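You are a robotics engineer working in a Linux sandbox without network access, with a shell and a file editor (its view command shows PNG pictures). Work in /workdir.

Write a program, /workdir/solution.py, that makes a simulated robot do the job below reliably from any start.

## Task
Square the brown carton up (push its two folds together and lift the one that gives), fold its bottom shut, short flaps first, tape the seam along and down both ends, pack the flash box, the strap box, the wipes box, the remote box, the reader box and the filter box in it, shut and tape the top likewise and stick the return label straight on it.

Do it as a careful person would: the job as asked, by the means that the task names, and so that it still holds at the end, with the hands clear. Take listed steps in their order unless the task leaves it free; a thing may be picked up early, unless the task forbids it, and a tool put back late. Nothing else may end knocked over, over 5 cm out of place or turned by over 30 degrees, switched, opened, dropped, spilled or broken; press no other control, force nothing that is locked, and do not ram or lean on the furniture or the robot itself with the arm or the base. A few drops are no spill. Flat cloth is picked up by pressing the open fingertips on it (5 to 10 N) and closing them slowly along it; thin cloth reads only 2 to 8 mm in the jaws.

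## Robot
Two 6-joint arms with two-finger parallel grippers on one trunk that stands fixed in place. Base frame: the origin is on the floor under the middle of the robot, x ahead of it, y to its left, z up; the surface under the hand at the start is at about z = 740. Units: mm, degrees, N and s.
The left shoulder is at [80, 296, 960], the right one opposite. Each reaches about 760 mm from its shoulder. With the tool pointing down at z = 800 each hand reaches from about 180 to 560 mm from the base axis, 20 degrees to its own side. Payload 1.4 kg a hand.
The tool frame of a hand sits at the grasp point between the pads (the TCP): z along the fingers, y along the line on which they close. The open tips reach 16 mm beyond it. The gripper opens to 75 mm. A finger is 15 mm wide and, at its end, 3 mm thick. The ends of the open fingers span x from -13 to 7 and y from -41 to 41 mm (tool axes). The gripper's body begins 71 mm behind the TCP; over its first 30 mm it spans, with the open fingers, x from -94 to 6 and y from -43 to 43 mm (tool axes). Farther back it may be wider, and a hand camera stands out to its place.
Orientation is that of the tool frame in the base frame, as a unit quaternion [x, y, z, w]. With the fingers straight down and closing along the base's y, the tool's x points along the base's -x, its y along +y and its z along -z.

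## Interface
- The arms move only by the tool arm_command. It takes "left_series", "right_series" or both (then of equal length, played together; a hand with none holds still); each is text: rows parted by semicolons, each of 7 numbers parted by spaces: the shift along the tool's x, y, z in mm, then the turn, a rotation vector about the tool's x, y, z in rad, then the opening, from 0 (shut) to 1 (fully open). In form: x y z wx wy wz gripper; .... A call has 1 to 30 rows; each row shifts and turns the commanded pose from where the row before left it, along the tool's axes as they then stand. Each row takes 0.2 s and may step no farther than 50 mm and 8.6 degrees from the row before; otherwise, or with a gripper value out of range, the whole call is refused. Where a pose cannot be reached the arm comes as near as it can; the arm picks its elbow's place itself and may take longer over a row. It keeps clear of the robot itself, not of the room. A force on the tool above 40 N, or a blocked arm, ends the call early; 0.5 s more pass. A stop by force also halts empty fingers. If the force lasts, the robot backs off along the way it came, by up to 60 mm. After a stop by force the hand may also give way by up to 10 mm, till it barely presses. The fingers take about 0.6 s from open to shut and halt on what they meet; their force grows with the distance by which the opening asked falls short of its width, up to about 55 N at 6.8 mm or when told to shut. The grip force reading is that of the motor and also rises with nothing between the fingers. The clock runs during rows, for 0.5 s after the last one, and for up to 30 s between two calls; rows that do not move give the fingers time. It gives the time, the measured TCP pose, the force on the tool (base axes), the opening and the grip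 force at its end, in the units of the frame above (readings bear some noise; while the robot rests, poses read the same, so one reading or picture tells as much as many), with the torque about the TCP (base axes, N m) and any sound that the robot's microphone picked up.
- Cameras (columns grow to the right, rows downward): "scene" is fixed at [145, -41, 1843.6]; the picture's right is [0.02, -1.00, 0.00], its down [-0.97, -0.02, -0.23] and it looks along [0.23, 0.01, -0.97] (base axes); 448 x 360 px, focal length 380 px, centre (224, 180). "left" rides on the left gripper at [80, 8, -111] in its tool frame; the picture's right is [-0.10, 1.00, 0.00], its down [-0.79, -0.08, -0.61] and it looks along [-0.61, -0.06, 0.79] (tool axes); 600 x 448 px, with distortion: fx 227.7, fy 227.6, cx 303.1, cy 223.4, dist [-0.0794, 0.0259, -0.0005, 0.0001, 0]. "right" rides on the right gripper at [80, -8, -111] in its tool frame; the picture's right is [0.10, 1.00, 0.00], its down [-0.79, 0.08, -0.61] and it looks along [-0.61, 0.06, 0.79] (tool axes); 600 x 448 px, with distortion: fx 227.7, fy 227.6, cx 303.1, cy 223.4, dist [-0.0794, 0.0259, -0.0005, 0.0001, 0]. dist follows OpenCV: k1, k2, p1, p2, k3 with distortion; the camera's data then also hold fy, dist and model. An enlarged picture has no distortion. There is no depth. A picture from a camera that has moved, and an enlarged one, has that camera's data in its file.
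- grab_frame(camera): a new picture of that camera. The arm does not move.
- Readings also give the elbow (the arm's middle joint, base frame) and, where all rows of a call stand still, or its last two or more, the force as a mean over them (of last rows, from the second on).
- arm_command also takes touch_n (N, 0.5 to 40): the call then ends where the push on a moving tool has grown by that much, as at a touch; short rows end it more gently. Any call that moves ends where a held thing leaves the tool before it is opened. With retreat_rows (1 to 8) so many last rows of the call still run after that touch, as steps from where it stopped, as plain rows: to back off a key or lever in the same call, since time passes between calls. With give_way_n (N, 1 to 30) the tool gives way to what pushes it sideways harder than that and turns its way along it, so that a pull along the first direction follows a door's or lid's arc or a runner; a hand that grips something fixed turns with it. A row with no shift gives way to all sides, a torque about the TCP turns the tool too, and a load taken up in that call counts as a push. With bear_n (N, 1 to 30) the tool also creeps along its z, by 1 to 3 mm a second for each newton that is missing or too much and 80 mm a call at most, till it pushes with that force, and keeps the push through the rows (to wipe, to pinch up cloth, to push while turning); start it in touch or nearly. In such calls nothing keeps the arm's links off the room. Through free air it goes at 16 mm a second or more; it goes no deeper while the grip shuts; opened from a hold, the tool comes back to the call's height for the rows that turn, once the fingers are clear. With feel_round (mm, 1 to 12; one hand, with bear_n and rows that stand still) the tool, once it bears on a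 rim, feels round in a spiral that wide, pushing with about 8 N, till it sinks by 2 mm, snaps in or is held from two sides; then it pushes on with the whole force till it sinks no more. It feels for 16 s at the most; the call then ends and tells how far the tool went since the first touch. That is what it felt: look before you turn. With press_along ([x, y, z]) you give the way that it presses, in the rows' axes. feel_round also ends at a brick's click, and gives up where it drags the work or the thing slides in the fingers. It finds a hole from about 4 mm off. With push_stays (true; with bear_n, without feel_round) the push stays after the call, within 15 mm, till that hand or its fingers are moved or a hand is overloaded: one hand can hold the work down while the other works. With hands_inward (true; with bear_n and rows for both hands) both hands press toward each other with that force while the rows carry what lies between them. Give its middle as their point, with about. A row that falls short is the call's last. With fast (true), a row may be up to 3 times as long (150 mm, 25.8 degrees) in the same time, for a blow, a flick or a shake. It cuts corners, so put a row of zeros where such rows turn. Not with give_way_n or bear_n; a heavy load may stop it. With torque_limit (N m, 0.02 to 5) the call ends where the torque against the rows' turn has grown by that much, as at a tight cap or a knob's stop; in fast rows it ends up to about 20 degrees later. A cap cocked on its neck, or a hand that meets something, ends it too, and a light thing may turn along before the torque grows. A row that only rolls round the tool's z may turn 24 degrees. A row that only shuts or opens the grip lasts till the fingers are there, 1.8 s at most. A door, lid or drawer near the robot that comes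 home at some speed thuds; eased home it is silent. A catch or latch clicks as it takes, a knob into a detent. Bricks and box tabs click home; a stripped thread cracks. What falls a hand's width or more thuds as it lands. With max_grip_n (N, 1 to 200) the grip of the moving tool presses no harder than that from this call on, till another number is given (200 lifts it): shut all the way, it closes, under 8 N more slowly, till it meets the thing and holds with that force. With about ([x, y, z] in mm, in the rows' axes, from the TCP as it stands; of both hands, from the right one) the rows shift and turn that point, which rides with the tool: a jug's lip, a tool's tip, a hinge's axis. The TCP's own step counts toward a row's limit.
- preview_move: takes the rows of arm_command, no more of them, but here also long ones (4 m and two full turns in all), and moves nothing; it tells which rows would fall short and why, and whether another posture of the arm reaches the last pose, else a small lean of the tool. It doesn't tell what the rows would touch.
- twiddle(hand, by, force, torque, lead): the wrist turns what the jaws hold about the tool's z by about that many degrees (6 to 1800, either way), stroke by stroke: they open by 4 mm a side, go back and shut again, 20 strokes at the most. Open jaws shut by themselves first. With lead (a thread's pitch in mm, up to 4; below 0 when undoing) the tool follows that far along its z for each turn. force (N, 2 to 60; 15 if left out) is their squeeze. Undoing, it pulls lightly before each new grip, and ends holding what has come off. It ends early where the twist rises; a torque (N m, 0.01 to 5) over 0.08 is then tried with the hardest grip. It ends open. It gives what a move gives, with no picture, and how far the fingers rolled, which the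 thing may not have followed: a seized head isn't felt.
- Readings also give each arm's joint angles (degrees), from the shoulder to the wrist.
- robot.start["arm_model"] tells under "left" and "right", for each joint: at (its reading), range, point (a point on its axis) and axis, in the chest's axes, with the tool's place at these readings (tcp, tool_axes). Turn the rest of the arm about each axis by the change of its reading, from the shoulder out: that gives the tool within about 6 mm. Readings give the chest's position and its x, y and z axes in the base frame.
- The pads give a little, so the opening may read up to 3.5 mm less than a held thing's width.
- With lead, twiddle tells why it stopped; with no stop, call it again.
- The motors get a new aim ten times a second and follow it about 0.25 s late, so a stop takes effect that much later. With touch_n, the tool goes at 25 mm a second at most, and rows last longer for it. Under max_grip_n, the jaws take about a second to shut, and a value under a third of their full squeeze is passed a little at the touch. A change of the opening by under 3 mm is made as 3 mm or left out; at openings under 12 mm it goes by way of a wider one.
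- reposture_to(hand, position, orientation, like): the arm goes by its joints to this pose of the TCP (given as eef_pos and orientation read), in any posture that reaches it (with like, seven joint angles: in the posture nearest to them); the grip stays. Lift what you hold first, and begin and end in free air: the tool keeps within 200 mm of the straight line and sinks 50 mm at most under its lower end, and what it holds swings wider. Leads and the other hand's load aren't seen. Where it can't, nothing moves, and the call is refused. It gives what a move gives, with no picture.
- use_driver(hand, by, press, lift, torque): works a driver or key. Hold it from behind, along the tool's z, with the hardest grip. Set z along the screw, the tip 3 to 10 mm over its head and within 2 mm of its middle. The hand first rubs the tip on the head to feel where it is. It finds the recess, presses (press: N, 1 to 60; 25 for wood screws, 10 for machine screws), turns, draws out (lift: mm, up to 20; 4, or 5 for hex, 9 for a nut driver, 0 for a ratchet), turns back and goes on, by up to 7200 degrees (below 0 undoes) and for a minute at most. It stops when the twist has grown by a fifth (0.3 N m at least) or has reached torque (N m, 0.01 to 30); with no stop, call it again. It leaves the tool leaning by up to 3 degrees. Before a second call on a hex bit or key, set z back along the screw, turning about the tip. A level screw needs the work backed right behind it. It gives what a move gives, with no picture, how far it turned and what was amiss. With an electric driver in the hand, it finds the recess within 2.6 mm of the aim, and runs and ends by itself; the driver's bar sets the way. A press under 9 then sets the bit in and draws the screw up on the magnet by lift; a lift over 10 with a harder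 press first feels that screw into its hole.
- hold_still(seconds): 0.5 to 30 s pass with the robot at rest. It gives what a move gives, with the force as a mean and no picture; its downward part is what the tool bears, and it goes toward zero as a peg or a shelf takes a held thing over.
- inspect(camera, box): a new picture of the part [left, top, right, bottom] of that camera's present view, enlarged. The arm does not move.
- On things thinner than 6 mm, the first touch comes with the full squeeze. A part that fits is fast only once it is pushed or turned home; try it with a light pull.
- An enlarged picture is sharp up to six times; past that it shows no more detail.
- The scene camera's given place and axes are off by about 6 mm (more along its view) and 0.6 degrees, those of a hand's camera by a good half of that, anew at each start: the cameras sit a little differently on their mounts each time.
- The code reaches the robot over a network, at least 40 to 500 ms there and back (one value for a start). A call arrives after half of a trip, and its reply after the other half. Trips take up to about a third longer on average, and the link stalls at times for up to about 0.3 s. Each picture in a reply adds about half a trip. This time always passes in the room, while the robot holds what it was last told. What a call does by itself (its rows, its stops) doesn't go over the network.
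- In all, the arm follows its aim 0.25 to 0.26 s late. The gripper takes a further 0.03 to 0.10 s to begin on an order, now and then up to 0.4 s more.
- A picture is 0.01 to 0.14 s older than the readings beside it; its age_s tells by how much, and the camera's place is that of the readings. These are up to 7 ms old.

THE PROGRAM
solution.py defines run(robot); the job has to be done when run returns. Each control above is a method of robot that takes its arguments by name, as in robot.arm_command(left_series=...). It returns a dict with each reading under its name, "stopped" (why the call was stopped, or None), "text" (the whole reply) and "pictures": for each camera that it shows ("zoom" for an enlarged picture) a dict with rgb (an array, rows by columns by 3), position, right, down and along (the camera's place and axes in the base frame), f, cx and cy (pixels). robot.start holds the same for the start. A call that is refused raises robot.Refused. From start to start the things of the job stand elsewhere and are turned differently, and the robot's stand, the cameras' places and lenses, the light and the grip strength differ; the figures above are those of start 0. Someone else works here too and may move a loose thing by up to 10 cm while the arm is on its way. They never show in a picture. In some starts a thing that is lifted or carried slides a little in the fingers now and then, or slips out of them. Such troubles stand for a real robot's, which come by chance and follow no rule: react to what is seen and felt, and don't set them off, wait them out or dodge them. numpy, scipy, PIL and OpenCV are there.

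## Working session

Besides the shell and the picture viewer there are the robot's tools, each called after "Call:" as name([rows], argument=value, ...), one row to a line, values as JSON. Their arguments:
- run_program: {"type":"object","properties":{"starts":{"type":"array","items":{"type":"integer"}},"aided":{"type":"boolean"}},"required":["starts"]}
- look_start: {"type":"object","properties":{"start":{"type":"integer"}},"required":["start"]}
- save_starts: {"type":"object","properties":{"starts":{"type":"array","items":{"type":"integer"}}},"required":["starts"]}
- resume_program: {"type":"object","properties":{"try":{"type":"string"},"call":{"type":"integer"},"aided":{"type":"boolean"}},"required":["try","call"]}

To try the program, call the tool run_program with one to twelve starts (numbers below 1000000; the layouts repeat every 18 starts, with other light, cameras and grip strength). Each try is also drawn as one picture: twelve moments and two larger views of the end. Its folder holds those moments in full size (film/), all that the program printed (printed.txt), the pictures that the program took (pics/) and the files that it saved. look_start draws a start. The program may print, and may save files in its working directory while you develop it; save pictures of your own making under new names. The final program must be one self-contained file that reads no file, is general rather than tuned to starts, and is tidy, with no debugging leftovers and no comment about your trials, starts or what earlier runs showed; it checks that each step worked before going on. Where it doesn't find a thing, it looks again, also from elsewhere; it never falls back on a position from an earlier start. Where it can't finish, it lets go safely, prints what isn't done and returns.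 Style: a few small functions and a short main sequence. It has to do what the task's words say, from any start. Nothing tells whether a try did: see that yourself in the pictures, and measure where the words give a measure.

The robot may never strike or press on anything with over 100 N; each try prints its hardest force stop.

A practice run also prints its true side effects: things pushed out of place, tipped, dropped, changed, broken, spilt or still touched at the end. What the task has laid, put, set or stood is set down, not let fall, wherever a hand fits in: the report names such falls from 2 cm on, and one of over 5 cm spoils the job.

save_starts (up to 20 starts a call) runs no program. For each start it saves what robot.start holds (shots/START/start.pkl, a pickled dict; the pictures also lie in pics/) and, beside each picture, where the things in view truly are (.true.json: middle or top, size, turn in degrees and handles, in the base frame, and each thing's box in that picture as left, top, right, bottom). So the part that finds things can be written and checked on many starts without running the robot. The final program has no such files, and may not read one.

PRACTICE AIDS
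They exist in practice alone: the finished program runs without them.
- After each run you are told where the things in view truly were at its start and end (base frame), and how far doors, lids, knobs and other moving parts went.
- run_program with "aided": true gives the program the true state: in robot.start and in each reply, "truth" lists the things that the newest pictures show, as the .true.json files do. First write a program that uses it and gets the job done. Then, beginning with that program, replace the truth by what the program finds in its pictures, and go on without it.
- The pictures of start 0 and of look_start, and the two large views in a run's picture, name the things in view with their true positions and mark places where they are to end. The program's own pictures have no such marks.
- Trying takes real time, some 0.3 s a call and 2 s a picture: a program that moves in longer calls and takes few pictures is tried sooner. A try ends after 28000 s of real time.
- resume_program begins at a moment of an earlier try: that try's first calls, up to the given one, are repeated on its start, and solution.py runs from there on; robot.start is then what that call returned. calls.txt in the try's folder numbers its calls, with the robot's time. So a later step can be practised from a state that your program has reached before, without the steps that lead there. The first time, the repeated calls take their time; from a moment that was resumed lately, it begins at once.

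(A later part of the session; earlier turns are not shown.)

```bash
cd /workdir; V='^#' tools/lg 95 11 '>>'
```

```text
>> start bbf=0 bw=178 fbf=0 lbf=0 lw=2 rbf=-0 rtf=-0 rw=2 in[471. 205. 819.]
 L [-27.7 122.3 741.5] [-1.7 2.7 3.7] R [-36.4 -250.6 747.5] [0.6 -2.5 1.]
>> (10, 0) bbf=0 bw=178 fbf=0 lbf=0 lw=2 rbf=-0 rtf=-0 rw=2 in[472. 204. 820.]
 L [-26.6 117.7 743.2] [0.7 10.5 1.5] R [-32.1 -247.1 751.9] [3.2 -10.6 -1.1]
>> (15, 0) bbf=0 bw=178 fbf=0 lbf=0 lw=2 rbf=-0 rtf=-0 rw=2 in[473. 204. 820.]
 L [-27.4 115.6 742.5] [-2.1 14.6 2.4] R [-30.5 -244. 752.8] [-0.3 -14.4 -0.4]
Traceback (most recent call last):
 File "solution.py", line 4, in run
 try: exp.run(hooks.Spy(robot))
 ~~~~~~~^^^^^^^^^^^^^^^^^^
 File "/workdir/dev/exp.py", line 18, in run
 job.do(dict(step=6,left=[l.but(force=-F*D-3*Z)],right=[r.but(up*Z+(3+up*up/300)*D,force=F*D)])); rep((F,up))
 ~~~~~~^^^^^^^^^^^^^^^^^^^^^^^^^^^^^^^^^^^^^^^^^^^^^^^^^^^^^^^^^^^^^^^^^^^^^^^^^^^^^^^^^^^^^^^^^
 File "/workdir/dev/sol.py", line 1333, in do
 raise Failed('a hand was stopped')
sol.Failed: a hand was stopped
```

```bash
cd /workdir; W=330 tools/lg 95 11 '>> (10' 10; grep -n "def stopline\|def square" -r dev/*.py | head; grep -l "rw=" runs/0[0-4]*/log.txt runs/0[0-4]*/printed.txt 2>/dev/null | head -3; sed -n 10,22p runs/095_start11/calls.txt | cut -c1-400
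```

```text
>> (10, 0) bbf=0 bw=178 fbf=0 lbf=0 lw=2 rbf=-0 rtf=-0 rw=2 in[472. 204. 820.]
#153 t=222.4 do l p[442.6 309. 742.5] e[1.2 -1.1 0.6] F[-7.5 12.7 2.4] w0.0 q[17 44 109 16 33 -13] 
#153 t=222.4 do r p[577.4 -24.4 752.8] e[-6. 8.3 -1.7] F[5.2 -13.4 -0.4] w36.1 q[22 56 86 -10 -24 22] 
>> (15, 0) bbf=0 bw=178 fbf=0 lbf=0 lw=2 rbf=-0 rtf=-0 rw=2 in[473. 204. 820.]
#155 t=224.1 do l p[442. 314.9 742.2] e[0. -0. 0.] F[-0.4 -1.1 0.5] w0.0 q[17 43 109 16 32 -13] stopped in row 2 (right hand): the arm was blocked; the commanded pose 
#155 t=224.1 do r p[577.8 -16.8 759.5] e[-0. 0. -0.] F[-0.8 -1.9 -0.8] w35.1 q[22 56 86 -11 -21 21] stopped in row 2 (right hand): the arm was blocked; the commanded pose 
Traceback (most recent call last):
sol.Failed: a hand was stopped

dev/sol.py:1361:    def square(self):
dev/steps.py:2:def square(b,o,yaw=0):
runs/021_start0/log.txt
runs/022_start0/log.txt
runs/023_start0/log.txt
10 19.4 s hold_still
11 19.5 s inspect
12 19.7 s inspect
13 23.4 s arm_command
14 24.5 s hold_still
15 24.5 s inspect
16 24.8 s inspect
17 28.6 s arm_command
18 29.6 s hold_still
19 29.7 s inspect
20 29.9 s inspect
21 33.2 s arm_command
22 34.3 s hold_still
```

```bash
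cd /workdir; grep -h -B2 "rw=" runs/023_start0/log.txt | sed 's/  */ /g' | cut -c1-220 | head -30; grep -h "blocked" runs/0[0-8]*/log.txt | sed 's/  */ /g' | cut -c1-420 | head -5
```

```text
left_elbow: [14.0, 290
#29 t=47.1 r tip[276.9 -52.7 871.9] e[-48.7 0.4 -6.3] r[-0.1 0.1 -0.1] F[-0.2 -0.8 0.2] w74.5 q[ 76 5 156 -27 137 -40] 
 CARTON None None None bbf=0 btf=0 bw=145 fbf=1 lbf=1 lw=35 rbf=-0 rw=35
KEY right joints allow a turn about the tool's z of [170.0, -70.0]
#31 t=50.0 r tip[357.8 -71.9 975.5] e[-47.6 1.2 -9.8] r[ 0.1 -0.1 -0.2] F[-1.4 -0.2 -0.7] w0.0 q[ 42 1 106 46 89 -46] 
 CARTON None None None bbf=0 btf=0 bw=145 fbf=1 lbf=1 lw=35 rbf=-0 rw=35
--
KEY right joints allow a turn about the tool's z of [180.0, -60.0]
#33 t=51.5 r tip[390.9 -83.3 967.3] e[-49.1 -0.2 -7. ] r[-0.1 -0.2 -0.1] F[-2.1 -2.1 -0.9] w0.0 q[ 31 22 78 71 75 -53] 
 CARTON None None None bbf=0 btf=0 bw=145 lbf=1 lw=35 rbf=-0 rtf=-0 rw=35
--
KEY right joints allow a turn about the tool's z of [180.0, -60.0]
#35 t=53.3 r tip[391.3 -83.6 950.2] e[-48.8 -0.4 -6.1] r[-0.3 0. -0.3] F[-0.1 -0.4 0.4] w0.0 q[ 31 22 82 67 75 -53] 
 CARTON None None None bbf=0 btf=0 bw=145 lbf=1 lw=35 rbf=-0 rtf=-0 rw=35
#3 t=22.6 l tip[383.9 122.3 744.5] e[0. 0. 0.] r[0. 0. 0.] F[ 0.4 -0.6 -0.2] w0.0 q[ 17 37 115 15 69 24] row 7 (right hand): the arm was blocked; the commanded pose is now the measured one 
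#3 t=22.6 r tip[ 407.1 -260.4 782.3] e[0. 0. 0.] r[0. 0. 0.] F[-0.4 0.3 -0.4] w0.0 q[ 2 17 135 0 84 9] row 7 (right hand): the arm was blocked; the commanded pose is now the measured one 
#28 t=26.0 l tip[383.7 121.6 744.6] e[0. 0. 0.] r[0. 0. 0.] F[ 0.3 -0.1 0.4] w0.0 q[ 17 38 113 17 69 22] row 2 (right hand): the arm was blocked; the commanded pose is now the measured one 
#28 t=26.0 r tip[ 379.3 -260.9 765. ] e[0. 0. 0.] r[0. 0. 0.] F[-0.5 -0.2 0.9] w0.0 q[ 2 20 134 6 83 8] row 2 (right hand): the arm was blocked; the commanded pose is now the measured one 
```

```bash
cd /workdir; for r in 15 16 17 18 19 20 21 22 23 24 25 26; do f=runs/0${r}_start0/log.txt; [ -f $f ] && { echo "-- $r"; grep -E "^#.* [lr] tip|rw=" $f | sed 's/  */ /g; s/r\[[^]]*\]//; s/CARTON.*lw=/lw=/' | cut -c1-130 | awk '/lw=/{print p2; print p1; print} {p2=p1; p1=$0}' | head -12; }; done 2>/dev/null | tail -50
```

```text
-- 15
-- 16
-- 17
-- 18
-- 19
-- 20
-- 21
-- 22
#28 t=45.6 j r tip[ 276.2 -107. 937.5] e[ 1.3 -0.3 -1. ]  F[ 1.2 1.2 -0.3] w74.5 q[ 70 -31 164 -6 128 -48] 
#29 t=47.4 r tip[ 276.4 -105.8 874.9] e[-48.6 1. -3.6]  F[0.2 0.6 0.6] w74.5 q[ 70 -9 173 -37 128 -48] 
 lw=35 rbf=-0 rw=35
 lw=35 rbf=-0 rw=35
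#31 t=50.2 r tip[358.7 -82. 978.9] e[-46.4 -0.2 -7. ]  F[-0.8 -0.6 -0.7] w0.0 q[ 38 -3 110 44 84 -50] 
 lw=35 rbf=-0 rtf=-0 rw=35
 lw=35 rbf=-0 rtf=-0 rw=35
#33 t=52.0 r tip[411. -63.3 975.8] e[-49. -1.5 -4.2]  F[-2.7 -0.9 -0.9] w0.0 q[ 30 26 70 72 70 -54] 
 lw=35 rbf=-0 rtf=-0 rw=35
 lw=35 rbf=-0 rtf=-0 rw=35
#35 t=54.0 r tip[412.1 -63.5 952.9] e[-47.9 -1.6 -4.1]  F[1.8 1.6 0.5] w0.0 q[ 30 26 76 67 70 -54] 
 lw=35 rbf=-0 rtf=-0 rw=35
-- 23
#28 t=45.2 j r tip[277.5 -53.1 937.9] e[ 2. -0. -0.3]  F[-0.2 -0.3 0.3] w74.5 q[ 76 -11 149 -4 136 -40] 
#29 t=47.1 r tip[276.9 -52.7 871.9] e[-48.7 0.4 -6.3]  F[-0.2 -0.8 0.2] w74.5 q[ 76 5 156 -27 137 -40] 
 lw=35 rbf=-0 rw=35
 lw=35 rbf=-0 rw=35
#31 t=50.0 r tip[357.8 -71.9 975.5] e[-47.6 1.2 -9.8]  F[-1.4 -0.2 -0.7] w0.0 q[ 42 1 106 46 89 -46] 
 lw=35 rbf=-0 rw=35
 lw=35 rbf=-0 rw=35
#33 t=51.5 r tip[390.9 -83.3 967.3] e[-49.1 -0.2 -7. ]  F[-2.1 -2.1 -0.9] w0.0 q[ 31 22 78 71 75 -53] 
 lw=35 rbf=-0 rtf=-0 rw=35
 lw=35 rbf=-0 rtf=-0 rw=35
#35 t=53.3 r tip[391.3 -83.6 950.2] e[-48.8 -0.4 -6.1]  F[-0.1 -0.4 0.4] w0.0 q[ 31 22 82 67 75 -53] 
 lw=35 rbf=-0 rtf=-0 rw=35
-- 24
-- 25
-- 26
```

```bash
cd /workdir; wc -l src/*.py dev/*.py tools/*; cat src/1_arm.py
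```

```text
   216 src/1_arm.py
   215 src/2_rig.py
   211 src/3_see.py
   106 src/4_things.py
    73 src/5_calib.py
   165 src/6_bench.py
   269 src/7_plans.py
   286 src/8_job.py
    45 dev/ba0.py
    41 dev/ba1.py
    44 dev/ba2.py
    35 dev/ba3.py
    26 dev/ca.py
    74 dev/calib.py
    15 dev/chk.py
    21 dev/chk2.py
    22 dev/col.py
    12 dev/col2.py
    26 dev/dry.py
    18 dev/exp.py
     9 dev/exp_main.py
    21 dev/exp_old.py
    35 dev/fc.py
    31 dev/fc2.py
    93 dev/fc3.py
    52 dev/feas.py
   106 dev/hooks.py
    57 dev/kin.py
     7 dev/lay.py
    16 dev/lay2.py
   273 dev/lib.py
    14 dev/look.py
    48 dev/pick_poses.py
    17 dev/scan.py
    20 dev/scan2.py
    11 dev/scan3.py
    23 dev/scan4.py
    17 dev/scan5.py
  1541 dev/sol.py
   310 dev/steps.py
     6 dev/t.py
     2 tools/build
     6 tools/fe
     2 tools/feas
     2 tools/from
     2 tools/l
     3 tools/lg
    13 tools/mont.py
    28 tools/pm.py
     2 tools/s
    18 tools/sub.py
  4705 total
"""Sets up a flat carton, tapes its bottom, packs six boxes, tapes its top and labels it.

Lengths are in mm, angles in degrees and forces in N. All places are in the calibrated base frame.
"""
import itertools
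import re
from collections import namedtuple

import cv2
import numpy as np
from scipy.optimize import least_squares
from scipy.spatial.transform import Rotation


class Failed(Exception):
    """A step could not be done."""


# ---------------------------------------------------------------- geometry

X, Y, Z = np.eye(3)
ZERO = np.zeros(3)
DOWN = np.diag([-1., 1., -1.])
TABLE = 740
RANDOM = np.random.default_rng(0)


def vec(*values):
    return np.array(values, float)


def norm(v):
    return np.linalg.norm(v, axis=-1)


def sin(deg):
    return np.sin(np.radians(deg))


def cos(deg):
    return np.cos(np.radians(deg))


def atan2(y, x):
    return np.degrees(np.arctan2(y, x))


def wrap(deg, period=360):
    return (deg + period / 2) % period - period / 2


def rot(axis, deg):
    """Rotation matrices about a unit axis, for one angle or an array of them."""
    cross = np.array([[0, -axis[2], axis[1]], [axis[2], 0, -axis[0]], [-axis[1], axis[0], 0]])
    deg = np.asarray(deg, float)[..., None, None]
    return np.eye(3) + sin(deg) * cross + (1 - cos(deg)) * (cross @ cross)


def rotvec(R):
    return Rotation.from_matrix(R).as_rotvec(degrees=True)


def turned(v):
    return Rotation.from_rotvec(v, degrees=True).as_matrix()


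def lean(left=0, ahead=0, yaw=0):
    """Tool pointing down, its top leaning to the left and its tip ahead, all turned by yaw."""
    return rot(Z, yaw) @ rot(X, -left) @ rot(Y, -ahead) @ DOWN


def corners(low, high):
    return np.array(list(itertools.product(*zip(low, high))), float)


class Place(namedtuple('Place', 'x y yaw')):
    """A frame that lies level; heights in it are those of the base frame."""

    @property
    def R(self):
        return rot(Z, self.yaw)

    def at(self, *local):
        return self.world(vec(*local))

    def world(self, points):
        return points @ self.R.T + vec(self.x, self.y, 0)

    def local(self, points):
        return (points - vec(self.x, self.y, 0)) @ self.R

    def moved(self, x=0, y=0, yaw=0):
        return Place(*self.at(x, y, 0)[:2], self.yaw + yaw)

    def apart(self, other):
        """How far a point 100 mm out is moved at most by going from this place to the other."""
        return np.hypot(self.x - other.x, self.y - other.y) + 1.75 * abs(wrap(self.yaw - other.yaw))

    def toward(self, end, share):
        return Place(*(vec(*self) + share * (vec(*end.facing(self.yaw, 360)) - self)))

    def facing(self, yaw, period=180):
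        """The same place, described with the one of its equivalent turns that is nearest to yaw."""
        return self._replace(yaw=yaw + wrap(self.yaw - yaw, period))


class Block(namedtuple('Block', 'place low high')):
    """An upright box between two corners, which are given in a place's frame."""

    def distance(self, points):
        local = self.place.local(points)
        out = np.maximum(vec(*self.low) - local, local - vec(*self.high))
        return norm(np.maximum(out, 0)) + np.minimum(out.max(-1), 0)

    def corners(self):
        return self.place.world(corners(self.low, self.high))


# ---------------------------------------------------------------- arm model

LEFT, RIGHT = HANDS = 'left', 'right'
SIDE = {LEFT: 1, RIGHT: -1}
SHOULDER = {hand: vec(60, 300 * SIDE[hand], 960) for hand in HANDS}
AXES = np.array([Z, Y, Y, Y, X, Z])
LINKS = np.array([(20, 0, 0), (0, 0, 264), (-60, 0, 245), (0, 0, 73.9), (0, 0, 0), (43.9, 0, 166.4)])
LOWER, UPPER = vec(-140, -88, 20, -88, -88, -118), vec(140, 118, 168, 88, 88, 118)
SERVO_GIVE = np.degrees(1 / vec(80, 80, 80, 10, 10, 10))  # degrees per N m, shown by the readings
GEAR_GIVE = vec(0, .035, 0, .3, .3, 0)  # degrees per N m, hidden from the readings
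WEIGHTS = [(1, 13.7, (0, 0, 132)), (2, 9.8, (-30, 0, 122)), (3, 4.4, (0, 0, 37)), (4, 3.9, (0, 0, 38)),
           (5, 6.9, (0, 0, 95))]  # joint, weight and where it acts in that joint's frame
LINK_BALLS = {1: [(0, 0, 130, 45)], 2: [(0, 0, 0, 55), (-55, 0, 70, 42), (-60, 0, 150, 42)],
              3: [(0, 0, 0, 42), (-55, 0, 74, 38)], 4: [(0, 0, 0, 35)]}  # for each joint: middles and radii
HAND_BALLS = np.array([(-20, 20, -80, 28), (-20, -20, -80, 28), (-70, 20, -85, 28), (-70, -20, -85, 28),
                       (-44, 0, -120, 32), (87, 0, -125, 20), (50, 0, -125, 12), (15, 0, -125, 12)], float)
FINGER_BALLS = np.array([(-3, 1, 8, 9), (-12, 4, -14, 15), (-20, 8, -45, 22), (-62, 8, -50, 24)], float)
TIP = vec(-2, 0, 17)
ORIGIN = Place(0, 0, 0)
TRUNK = [Block(ORIGIN, (-300, -420, 0), (150, 420, 890)), Block(ORIGIN, (-150, -70, 0), (30, 70, 2000))]


def chain(q, base=ZERO):
    """Origin and axes of each joint's frame, and last of the tool."""
    p, R, frames = base + np.zeros(np.shape(q)[:-1] + (3,)), np.eye(3), []
    for axis, link, angle in zip(AXES, LINKS, np.moveaxis(q, -1, 0)):
        R = R @ rot(axis, angle)
        frames.append((p, R))
        p = p + R @ link
    return frames + [(p, R)]


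def forward(q, base):
    return chain(q, base)[-1]


def inverse(p, R, base):
    """Joint angles for a tool pose; out of reach, the elbow's angle falls below its limit."""
    wrist = p - R @ LINKS[5] - base
    swing = atan2(wrist[..., 1], wrist[..., 0])
    M = rot(Z, -swing) @ R
    pitch = wrap(atan2(M[..., 0, 2], M[..., 2, 2]) - 120) + 120
    tilt = -np.degrees(np.arcsin(np.clip(M[..., 1, 2], -1, 1)))
    M = rot(X, -tilt) @ rot(Y, -pitch) @ M
    out, up = norm(wrist[..., :2]) - 20 - 73.9 * sin(pitch), wrist[..., 2] - 73.9 * cos(pitch)
    upper, fore = norm(LINKS[1:3])
    stretch = (out ** 2 + up ** 2 - upper ** 2 - fore ** 2) / (2 * upper * fore)
    bend = np.degrees(np.arccos(np.clip(stretch, -1, 1))) - 100 * np.maximum(stretch - 1, 0)
    lift = atan2(out, up) - atan2(fore * sin(bend), upper + fore * cos(bend))
    bend = bend + atan2(60, 245)
    return np.stack([swing, lift, bend, pitch - lift - bend, tilt, atan2(M[..., 1, 0], M[..., 0, 0])], -1)


def slack(q):
    """Degrees that are left to each joint's limits."""
    return np.minimum(q - LOWER, UPPER - q)


def torques(frames, point, force, last=5):
    """Joint torques (N m) from a force at a point of the link behind the joint last."""
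    return np.stack([(R @ axis * np.cross(point - p, force)).sum(-1) * (joint <= last)
                     for joint, (axis, (p, R)) in enumerate(zip(AXES, frames))], -1) / 1000


def sag(q):
    frames = chain(q)
    return GEAR_GIVE * sum(torques(frames, frames[joint][0] + frames[joint][1] @ vec(*at), -weight * Z, joint)
                           for joint, weight, at in WEIGHTS)


def balls(q, base, opening, held=()):
    """Middles and radii of balls that cover an arm and what it holds."""
    frames, finger = chain(q, base), FINGER_BALLS + vec(0, opening / 2, 0, 0)
    groups = [*LINK_BALLS.items(), (6, [*HAND_BALLS, *finger, *(finger * vec(1, -1, 1, 1)), *held])]
    middles = [frames[joint][0][..., None, :] + vec(*group)[:, :3] @ np.swapaxes(frames[joint][1], -1, -2)
               for joint, group in groups]
    return np.concatenate(middles, -2), vec(*(ball[3] for _, group in groups for ball in group))


class Way(namedtuple('Way', 'p R grip force at', defaults=(0, ZERO, TIP))):
    """Puts the tool's point at on p, with the axes R, the jaws grip mm apart, pushing with force."""

    @property
    def tcp(self):
        return self.p - self.R @ self.at

    def but(self, shift=ZERO, **changes):
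        return self._replace(p=self.p + shift, **changes)

    def toward(self, end, count):
        """Evenly spaced ways from this one to end."""
        p, turn = self.tcp + self.R @ end.at, rotvec(self.R.T @ end.R)
        return [Way(p + u * (end.p - p), self.R @ turned(u * turn), end.grip,
                    self.force + u * (end.force - self.force), end.at) for u in np.arange(1, count + 1) / count]


Load = namedtuple('Load', 'weight middle balls', defaults=(0, ZERO, ()))  # in the tool's frame
```

```bash
cd /workdir; cat src/2_rig.py
```

```text
# ---------------------------------------------------------------- moving

RESTS = [vec(swing, -8, 110, 72, 0, 0) for swing in (20, 60, 105)]


class Arm:
    """One arm: its calibration, its last readings and what it was last told."""

    def __init__(self, hand, reply):
        self.hand, self.base, self.load = hand, SHOULDER[hand], Load()
        self.offsets, self.mount = np.zeros((2, 6))
        self.read(reply)
        self.mounted = Lens.of(reply['pictures'][hand], self.reading)
        self.aim, self.sent = Way(ZERO, DOWN, self.width), None
        self.adopt()

    def read(self, reply):
        hand, side = self.hand, SIDE[self.hand]
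        swing, lift, _, bend, pitch, tilt, roll = reply[hand + '_joint angles']
        self.q = vec(-side * swing, lift, bend, pitch, -side * (tilt - 90), -side * roll)
        self.reading = vec(*reply[hand + '_eef_pos']), Rotation.from_quat(reply[hand + '_orientation']).as_matrix()
        self.force, self.width = vec(*reply[hand + '_wrist_force']), reply[hand + '_gripper_width']

    def adopt(self):
        """Takes the measured pose as the commanded one, as the robot does after a stop."""
        self.sent, self.aim = self.reading, Way(*self.pose(), self.aim.grip, ZERO, ZERO)

    def burden(self, q, force=ZERO, at=TIP):
        frames = chain(q)
        p, R = frames[-1]
        return torques(frames, p + R @ self.load.middle, -self.load.weight * Z) - torques(frames, p + R @ at, force)

    def joints(self):
        return self.q + self.offsets + sag(self.q) + GEAR_GIVE * self.burden(self.q)

    def pose(self):
        return forward(self.joints(), self.base)

    def point(self, at=TIP):
        p, R = self.pose()
        return p + R @ at

    def solve(self, ways):
        return inverse(np.array([way.tcp for way in ways]), np.array([way.R for way in ways]), self.base)

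    def way(self, q, grip=0):
        return Way(*forward(q, self.base), grip, ZERO, ZERO)

    def command(self, way):
        """The pose to ask for so that the soft arm takes up a way and pushes as it says."""
        q, = self.solve([way])
        q = q - self.offsets - sag(q) - (SERVO_GIVE + GEAR_GIVE) * self.burden(q, way.force, way.at)
        return forward(np.clip(q, LOWER + 1, UPPER - 1), SHOULDER[self.hand])

    def balls(self):
        return balls(self.joints(), self.base, self.width, self.load.balls)


def ball_gaps(middles, radii, others, sizes):
    return (norm(middles[..., None, :] - others[..., None, :, :]) - sizes).min(-1) - radii


def row_text(start, end, grip):
    (p0, R0), (p1, R1) = start, end
    return ' '.join('%.5f' % v for v in (*(R0.T @ (p1 - p0)), *np.radians(rotvec(R0.T @ R1)), min(grip / 75, 1)))


def rows_between(start, end, step, turn):
    return int(max(norm(end[0] - start[0]) / step, norm(rotvec(start[1].T @ end[1])) / turn)) + 1


class Rig:
    """The robot with its calibration, and the obstacles that it knows of."""

    def __init__(self, robot):
        self.robot, self.heard, self.moving = robot, [], False
        self.arms = {hand: Arm(hand, robot.start) for hand in HANDS}
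        self.left, self.right = self.arms.values()
        self.scene, self.scene_error = Lens.of(robot.start['pictures']['scene']), np.zeros(6)
        self.wood = {}
        self.blocks = {'table': [Block(ORIGIN, (0, -900, 0), (900, 900, 825)),
                                 Block(ORIGIN, (575, -900, 0), (1500, 900, 1100))]}

    def call(self, name, **arguments):
        reply = getattr(self.robot, name)(**arguments)
        for arm in self.arms.values():
            arm.read(reply)
        self.moving = name == 'arm_command'
        self.heard += re.findall(r'\w+', reply.get('heard', ''))
        return reply

    def wait(self, seconds=.5):
        self.call('hold_still', seconds=seconds)

    def move(self, step=15, turn=7, left=(), right=(), **options):
        """Leads one hand or both through their ways, in step. Gives the reason if they were stopped."""
        paths = {arm: ways for arm, ways in ((self.left, left), (self.right, right)) if ways}
        todo = [[arm.aim for arm in paths]]
        for ends in zip(*paths.values()):
            count = max(max(rows_between((a.tcp, a.R), (b.tcp, b.R), step, turn), int(norm(b.force - a.force) / 3) + 1)
                        for a, b in zip(todo[-1], ends))
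            todo += zip(*(a.toward(b, count) for a, b in zip(todo[-1], ends)))
        todo, stopped = todo[1:], None
        while todo and not stopped:
            rows, sent = [], [arm.sent for arm in paths]
            while todo and len(rows) < 30:
                poses = [Way(*arm.command(way), at=ZERO) for arm, way in zip(paths, todo[0])]
                parts = max(rows_between(a, b, 48, 8.4) for a, b in zip(sent, poses))
                sent = [Way(*a, at=ZERO).toward(b, parts)[0][:2] for a, b in zip(sent, poses)]
                rows.append(list(zip(todo[0] if parts > 1 else todo.pop(0), sent)))
            stopped = self.play(dict(zip(paths, zip(*rows))), options)
        return stopped

    def play(self, rows, options):
        poses = {arm: [arm.sent] + [pose for _, pose in rows[arm]] for arm in rows}
        series = {arm.hand + '_series': ';'.join(row_text(before, pose, way.grip)
                                                 for before, (way, pose) in zip(poses[arm], rows[arm])) for arm in rows}
        reply = self.call('arm_command', **series, **options)
        stopped = reply['stopped']
        for arm in self.arms.values():
            if arm in rows:
                arm.aim, arm.sent = rows[arm][-1]
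            if stopped or any(key.startswith(arm.hand + ' hand out of reach') for key in reply):
                arm.adopt()
            row = arm in rows and stopped and "row's line" in stopped and re.search(r'in row (\d+)', stopped)
            if row:
                (start, _), (end, R) = poses[arm][int(row[1]) - 1:int(row[1]) + 1]
                line = end - start
                arm.sent = start + line * ((arm.reading[0] - start) @ line) / max(line @ line, 1e-6), R
        return stopped

    def go(self, hand, *ways, **options):
        return self.move(**{hand: ways}, **options)

    def clearance(self, hand, q, grip, ignore=()):
        """Least distance from an arm in the postures q to the obstacles and the other arm; fingertips may come nearer."""
        middles, radii = balls(q, self.arms[hand].base, grip, self.arms[hand].load.balls)
        radii = radii - 12 * np.isin(radii, FINGER_BALLS[:2, 3])
        blocks = TRUNK + [block for name in self.blocks if name not in ignore for block in self.blocks[name]]
        gaps = [block.distance(middles) - radii for block in blocks]
        for name, other in self.arms.items():
            if name != hand and name not in ignore:
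                gaps.append(ball_gaps(middles, radii, *other.balls()))
        return np.min(gaps, (0, -1))

    def route(self, hand, start, end, grip):
        """Postures that lead from start to end with room to spare, by as short a way as is found."""
        def judged(stops):
            u = np.linspace(0, 1, 14)[:, None]
            q = (stops[:, :-1, None] * (1 - u) + stops[:, 1:, None] * u).reshape(len(stops), -1, 6)
            away = np.minimum(abs(q - start).max(-1) + rooms[0], abs(q - end).max(-1) + rooms[1])
            lack = np.maximum(np.minimum(away - 3, 25) - self.clearance(hand, q, grip), 0).max(-1)
            cost = norm(np.diff(stops, axis=1) * vec(1, 1, 1, .6, .6, .4)).sum(-1) + 12 * lack
            return stops[cost.argmin()], lack[cost.argmin()]

        rooms = self.clearance(hand, np.array([start, end]), grip)
        best, lack = judged(np.linspace(start, end, 4)[None])
        for spread in (12, 25, 12, 40, 20, 8, 50, 25, 12, 6):
            if lack < 2:
                break
            stops = np.repeat(best[None], 80, 0)
            stops[1:, 1:3] += spread * (RANDOM.normal(size=(79, 1, 6)) + RANDOM.normal(size=(79, 2, 6))) / 1.4
            stops[:, 1:3] = np.clip(stops[:, 1:3], LOWER + 5, UPPER - 5)
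            best, lack = judged(stops)
        if lack > 20:
            raise Failed(f'there is no free way for the {hand} arm')
        return best

    def travel(self, hand, way):
        """Takes a hand through free air to a way, round what is known to stand there."""
        arm = self.arms[hand]
        start, end = np.clip(arm.solve([arm.aim, way]), LOWER, UPPER)
        stops = self.route(hand, start, end, max(arm.width, way.grip))
        postures = [q for a, b in zip(stops, stops[1:]) for q in np.linspace(a, b, int(abs(b - a).max() / 6) + 2)[1:]]
        stopped = self.go(hand, *(arm.way(q, way.grip) for q in postures[:-1]), way, step=48, turn=8.4)
        if stopped:
            raise Failed(f'the {hand} arm was stopped on its way')

    def rest(self, hand, level=0):
        """Draws an empty arm back, the farther the higher the level."""
        arm = self.arms[hand]
        way = arm.way(RESTS[level] * vec(SIDE[hand], 1, 1, 1, 1, 1))
        if norm(arm.aim.tcp - way.tcp) > 1:
            self.travel(hand, way)

    def lens(self, camera, given=None):
        """A camera's lens as calibrated, for its whole picture or for the given uncorrected one."""
        arm = self.arms.get(camera)
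        if arm:
            return (given or arm.mounted).nudged(arm.mount).carried(*arm.pose())
        return (given or self.scene).nudged(self.scene_error)

    def picture(self, points, camera):
        """An enlarged picture of the room round these points, and its uncorrected lens."""
        lens = self.lens(camera)
        pixels = np.clip(lens.project(points), 0, lens.size)
        half = lens.size / 2 * np.clip((np.ptp(pixels, axis=0) / lens.size).max(), 1 / 7, 1)
        middle = np.clip((pixels.min(0) + pixels.max(0)) / 2, half, lens.size - half)
        shot = self.robot.inspect(camera=camera, box=[int(v) for v in (*(middle - half), *(middle + half))])
        picture = shot['pictures']['zoom']
        return picture['rgb'], Lens.of(picture, self.arms[camera].reading if camera in HANDS else None)

    def view(self, points, camera='scene', arms_too=False):
        """A sorted picture of the room round these points, taken at rest; the arms count as unseen."""
        if self.moving:
            self.wait()
        rgb, given = self.picture(points, camera)
        lens = self.lens(camera, given)
        if camera not in self.wood:
            self.wood[camera] = wood_tint(rgb, lens)
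        kinds = sort_pixels(rgb, lens, self.wood[camera])
        for arm in () if arms_too else self.arms.values():
            blank(kinds, lens, *balls(arm.joints(), arm.base, arm.width))
        return View(lens, kinds, given)
```

```bash
cd /workdir; cat src/7_plans.py
```

```text
# ---------------------------------------------------------------- plans
# A plan gives the phases of a step for the place of a thing. A phase holds the ways of one hand or both and their
# pace; the first one is where the hands hover. A plan's numbers with defaults may be varied to suit the arms' reach.

def both(step, ways):
    """A phase for both hands, from a function that gives the ways for a side."""
    return dict(step=step, **{hand: ways(side) for hand, side in SIDE.items()})


SLIDE = 55  # how far the carton is shoved to the right as it opens, to make room for folding it over


def squaring(flat, along=-28, left_aside=36, left=10, right_aside=40, right=26):
    """The left hand stops one fold, the right one pushes the other against it and lifts it."""
    def stop(y, z, push=0, down=0):
        return Way(flat.at(along, y, TABLE + z), lean(left_aside, left, flat.yaw), 0, flat.R @ (0, -push, -down))

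    def lift(y, z, push=0):
        return Way(flat.at(along, y, TABLE + z), lean(-right_aside, right, flat.yaw), 35, push * flat.R @ Y,
                   vec(-2, -19, 17))

    def corner(angle, push, down):
        return corner_way(flat.moved(along + 7, -SLIDE), right - 8, angle, (0, push, -down))

    along = np.clip(along, -38, 30)
    arc = (5, 15, 0), (10, 15, 0), (16, 12, 0), (30, 6, 0), (60, 4, SLIDE / 2), (88, 3, SLIDE)
    return (dict(left=[stop(122, 90)], right=[lift(-274, 90)]),
            dict(left=[stop(122, 15)], right=[lift(-274, 15)]),
            dict(step=5, left=[stop(122, 0), stop(117, 0, 0, 2)], right=[lift(-274, 7), lift(-257, 7, 3)]),
            dict(step=6, left=[stop(116 - slide, 0, push, 3) for _, push, slide in arc],
                 right=[lift(-107 - slide - 150 * cos(angle), 2 + 150 * sin(angle), push) for angle, push, slide in arc]),
            dict(step=5, right=[corner(92, 2.5, 8)]),
            dict(left=[stop(145 - SLIDE, 35), stop(290 - SLIDE, 190)]),
            dict(step=8, right=[corner(110, 1, 7), corner(128, 0, 4), corner(146, 0, 3)]),
            dict(step=8, right=[corner(120, 0, 2), corner(90, 0, 0), corner(85, 0, 0).but(55 * Z)]))


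def corner_way(floor, ahead, angle, force):
    """The open jaws astride the lying carton's upper right fold, when its right wall stands at an angle."""
    return Way(floor.at(0, -108 - 143 * cos(angle), 744 + 143 * sin(angle)),
               lean(-42 + max(0, angle - 90) / 2, ahead, floor.yaw), 35, floor.R @ force)


Tipping = namedtuple('Tipping', 'along z far half after angle', defaults=[90])
CARRY = Tipping(0, 840, 100, 111.5, (0, 0, 0), 0)
STAND_UP = Tipping(-10, 840, 137, 111.5, (-25, 0, -90))
FIRST_FLIP = Tipping(0, 866, 110, 76.5, (0, 0, 0))
SECOND_FLIP = Tipping(-20, 852, 73, 76.5, (0, 0, 0))


def tipping(kind, place, end, pitch):
    """Both hands hug the carton and turn its near side up, so that it comes to stand at end.

    kind tells the grip's place along the carton and its height, how far the far side lies beyond it, half the
    carton's width, and the carton's place after the turn as seen from the grip.
    """
    def hug(step, *stops):
        return both(step, lambda side: [
            Way(at.at(0, side * (kind.half + out), z), at.R @ rot(Y, -angle) @ rot(X, -side * 27) @ DOWN, 0,
                -side * push * at.R @ Y, vec(-2, -4 * side, 14)) for at, z, angle, out, push in stops])

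    start, end = place.moved(kind.along), end.moved(yaw=-kind.after[2]).moved(-kind.after[0])
    level, last = TABLE + kind.far - 2, pitch - kind.angle
    turn = [(start.toward(end, u)._replace(yaw=start.toward(end, min(2 * u, 1)).yaw),
             TABLE + 15 + (kind.z - TABLE) * cos(t) + kind.far * sin(t), pitch - t, 0, 9)
            for u, t in np.linspace((0, 0), (1, kind.angle), 7)]
    return (hug(15, (start, kind.z + 65, pitch, 40, 0)), hug(15, (start, kind.z, pitch, 22, 0)),
            hug(5, (start, kind.z, pitch, 0, 0), (start, kind.z, pitch, 0, 9)), hug(15, *turn),
            hug(4, (end, level, last, 0, 9), (end, level, last, 0, 0), (end, level, last, 25, 0)),
            hug(15, (end, level + 55, 0, 40, 0)))


def short_flaps(place, hinge, deepest, ahead):
    """Each hand folds the short flap on its side in to its deepest angle, and draws out again."""
    frame = place.moved(yaw=90)

    def way(side, angle, off=0, out=62):
        along, normal = vec(0, -side * sin(angle), cos(angle)), vec(0, side * cos(angle), sin(angle))
        R = lean(0, np.interp(angle, (0, 60, 150), (ahead, ahead - 12, 3)), frame.yaw) @ DOWN
        R = R @ rot(X, -side * np.interp(angle, (0, 80, 150), (45, 30, 18))) @ DOWN @ rot(Z, 90 * side)
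        return Way(frame.world(vec(0, side * 110, hinge) + out * along + (1.5 + off) * normal), R, 0,
                   frame.R @ normal * (-3 if angle > 5 and not off else 0))

    return (both(15, lambda side: [way(side, 0, 35, 110)]), both(15, lambda side: [way(side, 0, 22)]),
            both(10, lambda side: [way(side, min(angle, deepest[side])) for angle in range(0, 157, 12)]),
            both(10, lambda side: [way(side, min(angle, deepest[side]), 2) for angle in (125, 105, 85)]
                 + [way(side, 90, 120)]))


def swivelling(hand, place, end, z, ahead):
    """A hand pinches the long flap on its side and drags the carton to end."""
    def pinch(at, up, grip):
        return Way(at.at(0, SIDE[hand] * 76, z + up), lean(0, ahead, at.yaw), grip, ZERO, ZERO)

    return ({hand: [pinch(place, 60, 50)]}, {hand: [pinch(place, 0, 50)], 'step': 10},
            {hand: [pinch(place, 0, 0)], 'max_grip_n': 200},
            {hand: [*(pinch(place.toward(end, k / 8), 3, 0) for k in range(9)), pinch(end, 0, 0)], 'step': 10, 'turn': 4},
            {hand: [pinch(end, 0, 50)]}, {hand: [pinch(end, 60, 50)]})


def flap_way(place, side, hinge, angle, along=-15, push=0, off=0, out=63):
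    """A fingertip on a long flap that stands at an angle, out from its hinge and off its face."""
    normal = vec(0, side * cos(angle), sin(angle))
    point = vec(along, side * 74, hinge) + out * vec(0, -side * sin(angle), cos(angle)) + (1.5 + off) * normal
    return Way(place.world(point), lean(side * 55, 0, place.yaw + (30 if side > 0 else -5)), 0,
               -push * place.R @ normal, vec(-2, -3 * side, 16))


def flap_fold(place, side, hinge):
    """Ways that hover beside a long flap, come up to it and fold it shut."""
    return ([flap_way(place, side, hinge, 0, off=40, out=115)],
            [flap_way(place, side, hinge, 0, off=off, out=66) for off in (22, 2)],
            [flap_way(place, side, hinge, angle, np.interp(angle, (45, 80), (-15, -15 - 18 * side)), 5.5)
             for angle in (0, 8, 15, 22, 30, 45, 60, 75, 90)])


def pin_way(place, top, along, across, push, up=0, drag=0):
    """The left fingertip on the shut flaps, leaning well to the left."""
    return Way(place.at(along, across, top + up), lean(59, 0, place.yaw + 22), 0, place.R @ (drag, 0, -push),
               vec(-2, -3, 16))


def pinning(place, hinge):
    """The left hand slides over the seam, to hold both shut flaps, and the right one leaves."""
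    return (dict(step=5, left=[pin_way(place, hinge + 2, -40, *stop) for stop in ((11, 5), (-14, 3), (-14, 12))]),
            dict(right=[flap_way(place, -1, hinge, 90, 3, off=3), flap_way(place, -1, hinge, 90, 3, off=90, out=10)]))


def bottom_long_flaps(place):
    """Both hands fold the long flaps at once."""
    hinge = UPSIDE_DOWN + 50.5
    return (*(both(step, lambda side: flap_fold(place, side, hinge)[k]) for k, step in enumerate((15, 10, 8))),
            *pinning(place, hinge))


def top_long_flaps(place):
    """The left hand holds the near short flap down on the boxes while the right long flap is folded, then its own."""
    def press(along, z, *force):
        return Way(place.at(along, 28, hinge + z), lean(-4, 25, place.yaw), 0, place.R @ (force or ZERO))

    def hold(push, down):
        return flap_way(place, -1, hinge, 90, 15, out=58).but(force=place.R @ (0, push, -down))

    hinge = UPRIGHT + 50.5
    left, right = (flap_fold(place, side, hinge) for side in (1, -1))
    return (dict(left=[press(-58, 110)], right=right[0]),
            dict(step=8, left=[press(-58, 32), press(-52, 2, 0, 0, -3), press(-50, -17, 0, 0, -13)]),
            dict(step=10, right=right[1]),
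            dict(step=8, left=10 * [press(-50, -17, 0, -4, -13)], right=right[2] + [hold(0, 15)]),
            dict(step=12, left=[press(-52, 7), press(-70, 120), left[0][0].but(25 * Z), *left[0], *left[1]]),
            dict(step=8, left=left[2], right=5 * [hold(4, 15)] + [hold(push, 12) for push in (3, 2, 1, 0)]),
            *pinning(place, hinge))


class Grasp(namedtuple('Grasp', 'p R')):
    """The tool's pose in the frame of what it holds."""

    def way(self, at, point, axes, grip=0, force=ZERO):
        """Puts the held thing's point at on point, with these axes."""
        return Way(point, axes @ self.R, grip, force, (at - self.p) @ self.R)


FROM_BEHIND = Grasp(vec(50, 0, -2), lean(0, 15) @ rot(Z, 180))  # leaves the camera over the gun's head, for taping


def from_front(ahead):
    return Grasp(vec(45, 0, -2), lean(0, ahead))


def gun_pick(grasp, place):
    """Hovers over the lying gun's handle, goes down, grips it and lifts it."""
    def way(up, grip):
        return [grasp.way(ZERO, place.at(0, 0, GUN_LEVEL + up), place.R, grip)]

    return (dict(right=way(90, 60)), dict(step=12, right=way(0, 60)), dict(right=way(0, 0), max_grip_n=200),
            dict(step=12, right=way(100, 0)))


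def stroke(place, top, grasp):
    """Rolls tape up the far end, along the seam and down the near end, and cuts it; the left hand holds the carton."""
    def gun(along, up, steep, push=0, down=0):
        axes = place.R @ rot(Y, steep) @ rot(X, 90)
        return grasp.way(ROLLER, place.at(along, 0, top + up), axes, 0, place.R @ (push, 0, -down))

    def pin(*numbers, **more):
        return pin_way(place, top, *numbers, **more)

    return (dict(right=[gun(150, 55, 62)]), dict(right=[gun(150, 0, 70), gun(140, -52, 82)]),
            dict(step=4, left=[pin(-40, -14, 12), *2 * [pin(-40, -14, 12, drag=5)], *5 * [pin(-40, -14, 12)]],
                 right=[gun(127, -52, 82), gun(121.5, -52, 82, -9), gun(121.5, -8, 82, -9), gun(124, 16, 80),
                        gun(100, 18, 76), gun(100, 11.5, 76, 0, 7), gun(60, 11.5, 68, 0, 7), gun(30, 11.5, 58, 0, 7)]),
            dict(step=10, left=[pin(-40, -14, 0, 12), pin(-20, 50, 0, 12), pin(-20, 50, 12)]),
            dict(step=4, left=5 * [pin(-20, 50, 12)] + 2 * [pin(-20, 50, 20, drag=-5)],
                 right=[gun(-40, 11.5, 50, 0, 7), gun(-100, 11.5, 42, 0, 7), gun(-104, 14, 42), gun(-126, 14, 40),
                        gun(-126, -14, 38), gun(-121.5, -14, 38, 9), gun(-121.5, -60, 38, 9)]),
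            dict(turn=1.5, right=[gun(-121.5, -60, 52, 9)]),
            dict(step=5, left=[pin(-20, 50, 12)], right=[gun(-140, -55, 52)]),
            dict(left=[pin(-20, 50, 0, 5), pin(-20, 110, 0, 70)], right=[gun(-150, -30, 52), gun(-150, 50, 50)]))


# a box's place in the carton, the floor under it, and how far the hand leans ahead to take it, to set it and aside
Berth = namedtuple('Berth', 'along across floor take ahead aside')
BERTHS = [Berth(55, 28, 748, 28, 32, 17), Berth(55, -27, 748, 28, 32, 17), Berth(50, -36, 780, 12, 24, 13),
          Berth(50, 42, 788, 12, 24, 13), Berth(48, 31, 748, 20, 26, 17), Berth(48, -29, 748, 20, 26, 17)]


def box_size(box):
    (low, high), = box.solids
    return vec(*high) - low


def box_pick(box, place, ahead):
    """Hovers over a box, goes down, grips its sides and lifts it."""
    def way(back, up, grip):
        return Way(place.at(-back, 0, 744 + max(height - 4, 22) + up), lean(0, ahead, place.yaw), grip, ZERO, ZERO)

    _, width, height = box_size(box)
    wide = min(width + 24, 75)
    return (dict(left=[way(20, 75, wide)]), dict(step=12, left=[way(0, 35, wide), way(0, 0, wide)]),
            dict(left=[way(0, 0, 0)], max_grip_n=25), dict(step=12, left=[way(0, 30, 0), way(20, 85, 0)]))


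def box_drop(box, berth, place, taken):
    """Lowers a box, which was gripped with the lean taken, between the flaps to its berth, and leaves it there."""
    def ways(grip):
        return [Way(place.at(along - back, berth.across * share, z),
                    lean(-np.sign(berth.across) * berth.aside * share, ahead, place.yaw), grip, ZERO, ZERO)
                for back, share, z in ((3, 0, 985), (3, 0, 865), (3, .3, 835), (0, 1, max(level + 12, 812)), (0, 1, level))]

    length, width, height = box_size(box)
    ahead, up = max(berth.ahead, taken - 8), max(height - 4, 22)
    along = berth.along - (up - height / 2) * sin(ahead - taken)
    level = berth.floor + up + 6 + length / 4 * abs(sin(ahead - taken))
    return (dict(left=ways(0)[:1]), dict(step=10, left=ways(0)[1:]), dict(left=ways(width + 8)[-1:]),
            dict(left=ways(width + 8)[-2::-1]))


def label_axes(yaw, pitch):
    """The tool pointing along yaw and down by pitch, with one finger above the other."""
    return rot(Z, yaw) @ rot(Y, pitch) @ np.column_stack([-Y, -Z, X])


def label_pick(feeder, pitch=25, aside=0):
    """Slips the jaws over the label's free end, grips it and peels it off the feeder."""
    def way(back, up, grip):
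        return Way(feeder.at(-57 - back, 0, 820 + up), label_axes(feeder.yaw + aside, pitch), grip, ZERO, ZERO)

    return (dict(right=[way(35, 80, 34)]), dict(step=10, right=[way(35, 10, 34), way(0, 0, 34)]),
            dict(right=[way(0, 0, 0)], max_grip_n=200), dict(step=8, right=[way(25, 25, 0), way(25, 60, 0), way(10, 140, 0)]))


def label_stick(place, aside, pitch=28):
    """The right hand lays the label down from its far end on, and the left one holds it and smooths it."""
    def lay(along, up, grip=0):
        return Way(spot.at(along, 0, top + up), label_axes(place.yaw + aside, pitch), grip)

    def rub(along, across, up, push=0):
        return Way(spot.at(along, across, top + up), lean(35, 15, place.yaw), 0, -push * Z, vec(-2, -3, 16))

    spot, top = place.moved(20, -30), UPRIGHT + 53
    smooth = [way for across in (0, -24, 24) for end in (-72, 30)
              for way in (rub(-10, across, 8), rub(-10, across, 0, 8), rub(end, across, 0, 8), rub(end, across, 8))]
    return (dict(right=[lay(-45, 120)], left=[rub(15, 120, 90)]), dict(step=10, right=[lay(-45, 80)]),
            dict(step=3, right=[lay(-45, 62), lay(-52, 45), lay(-60, 25), lay(-64, 6)]),
            dict(step=8, left=[rub(15, 0, 50), rub(15, 0, 2), rub(15, 0, 0, 8)]), dict(right=[lay(-64, 8, 11)]),
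            dict(step=4, right=[lay(-92, 15, 11), lay(-100, 50, 11)]),
            dict(step=6, left=[rub(15, 0, 8), *smooth, rub(30, 24, 70)]))
```

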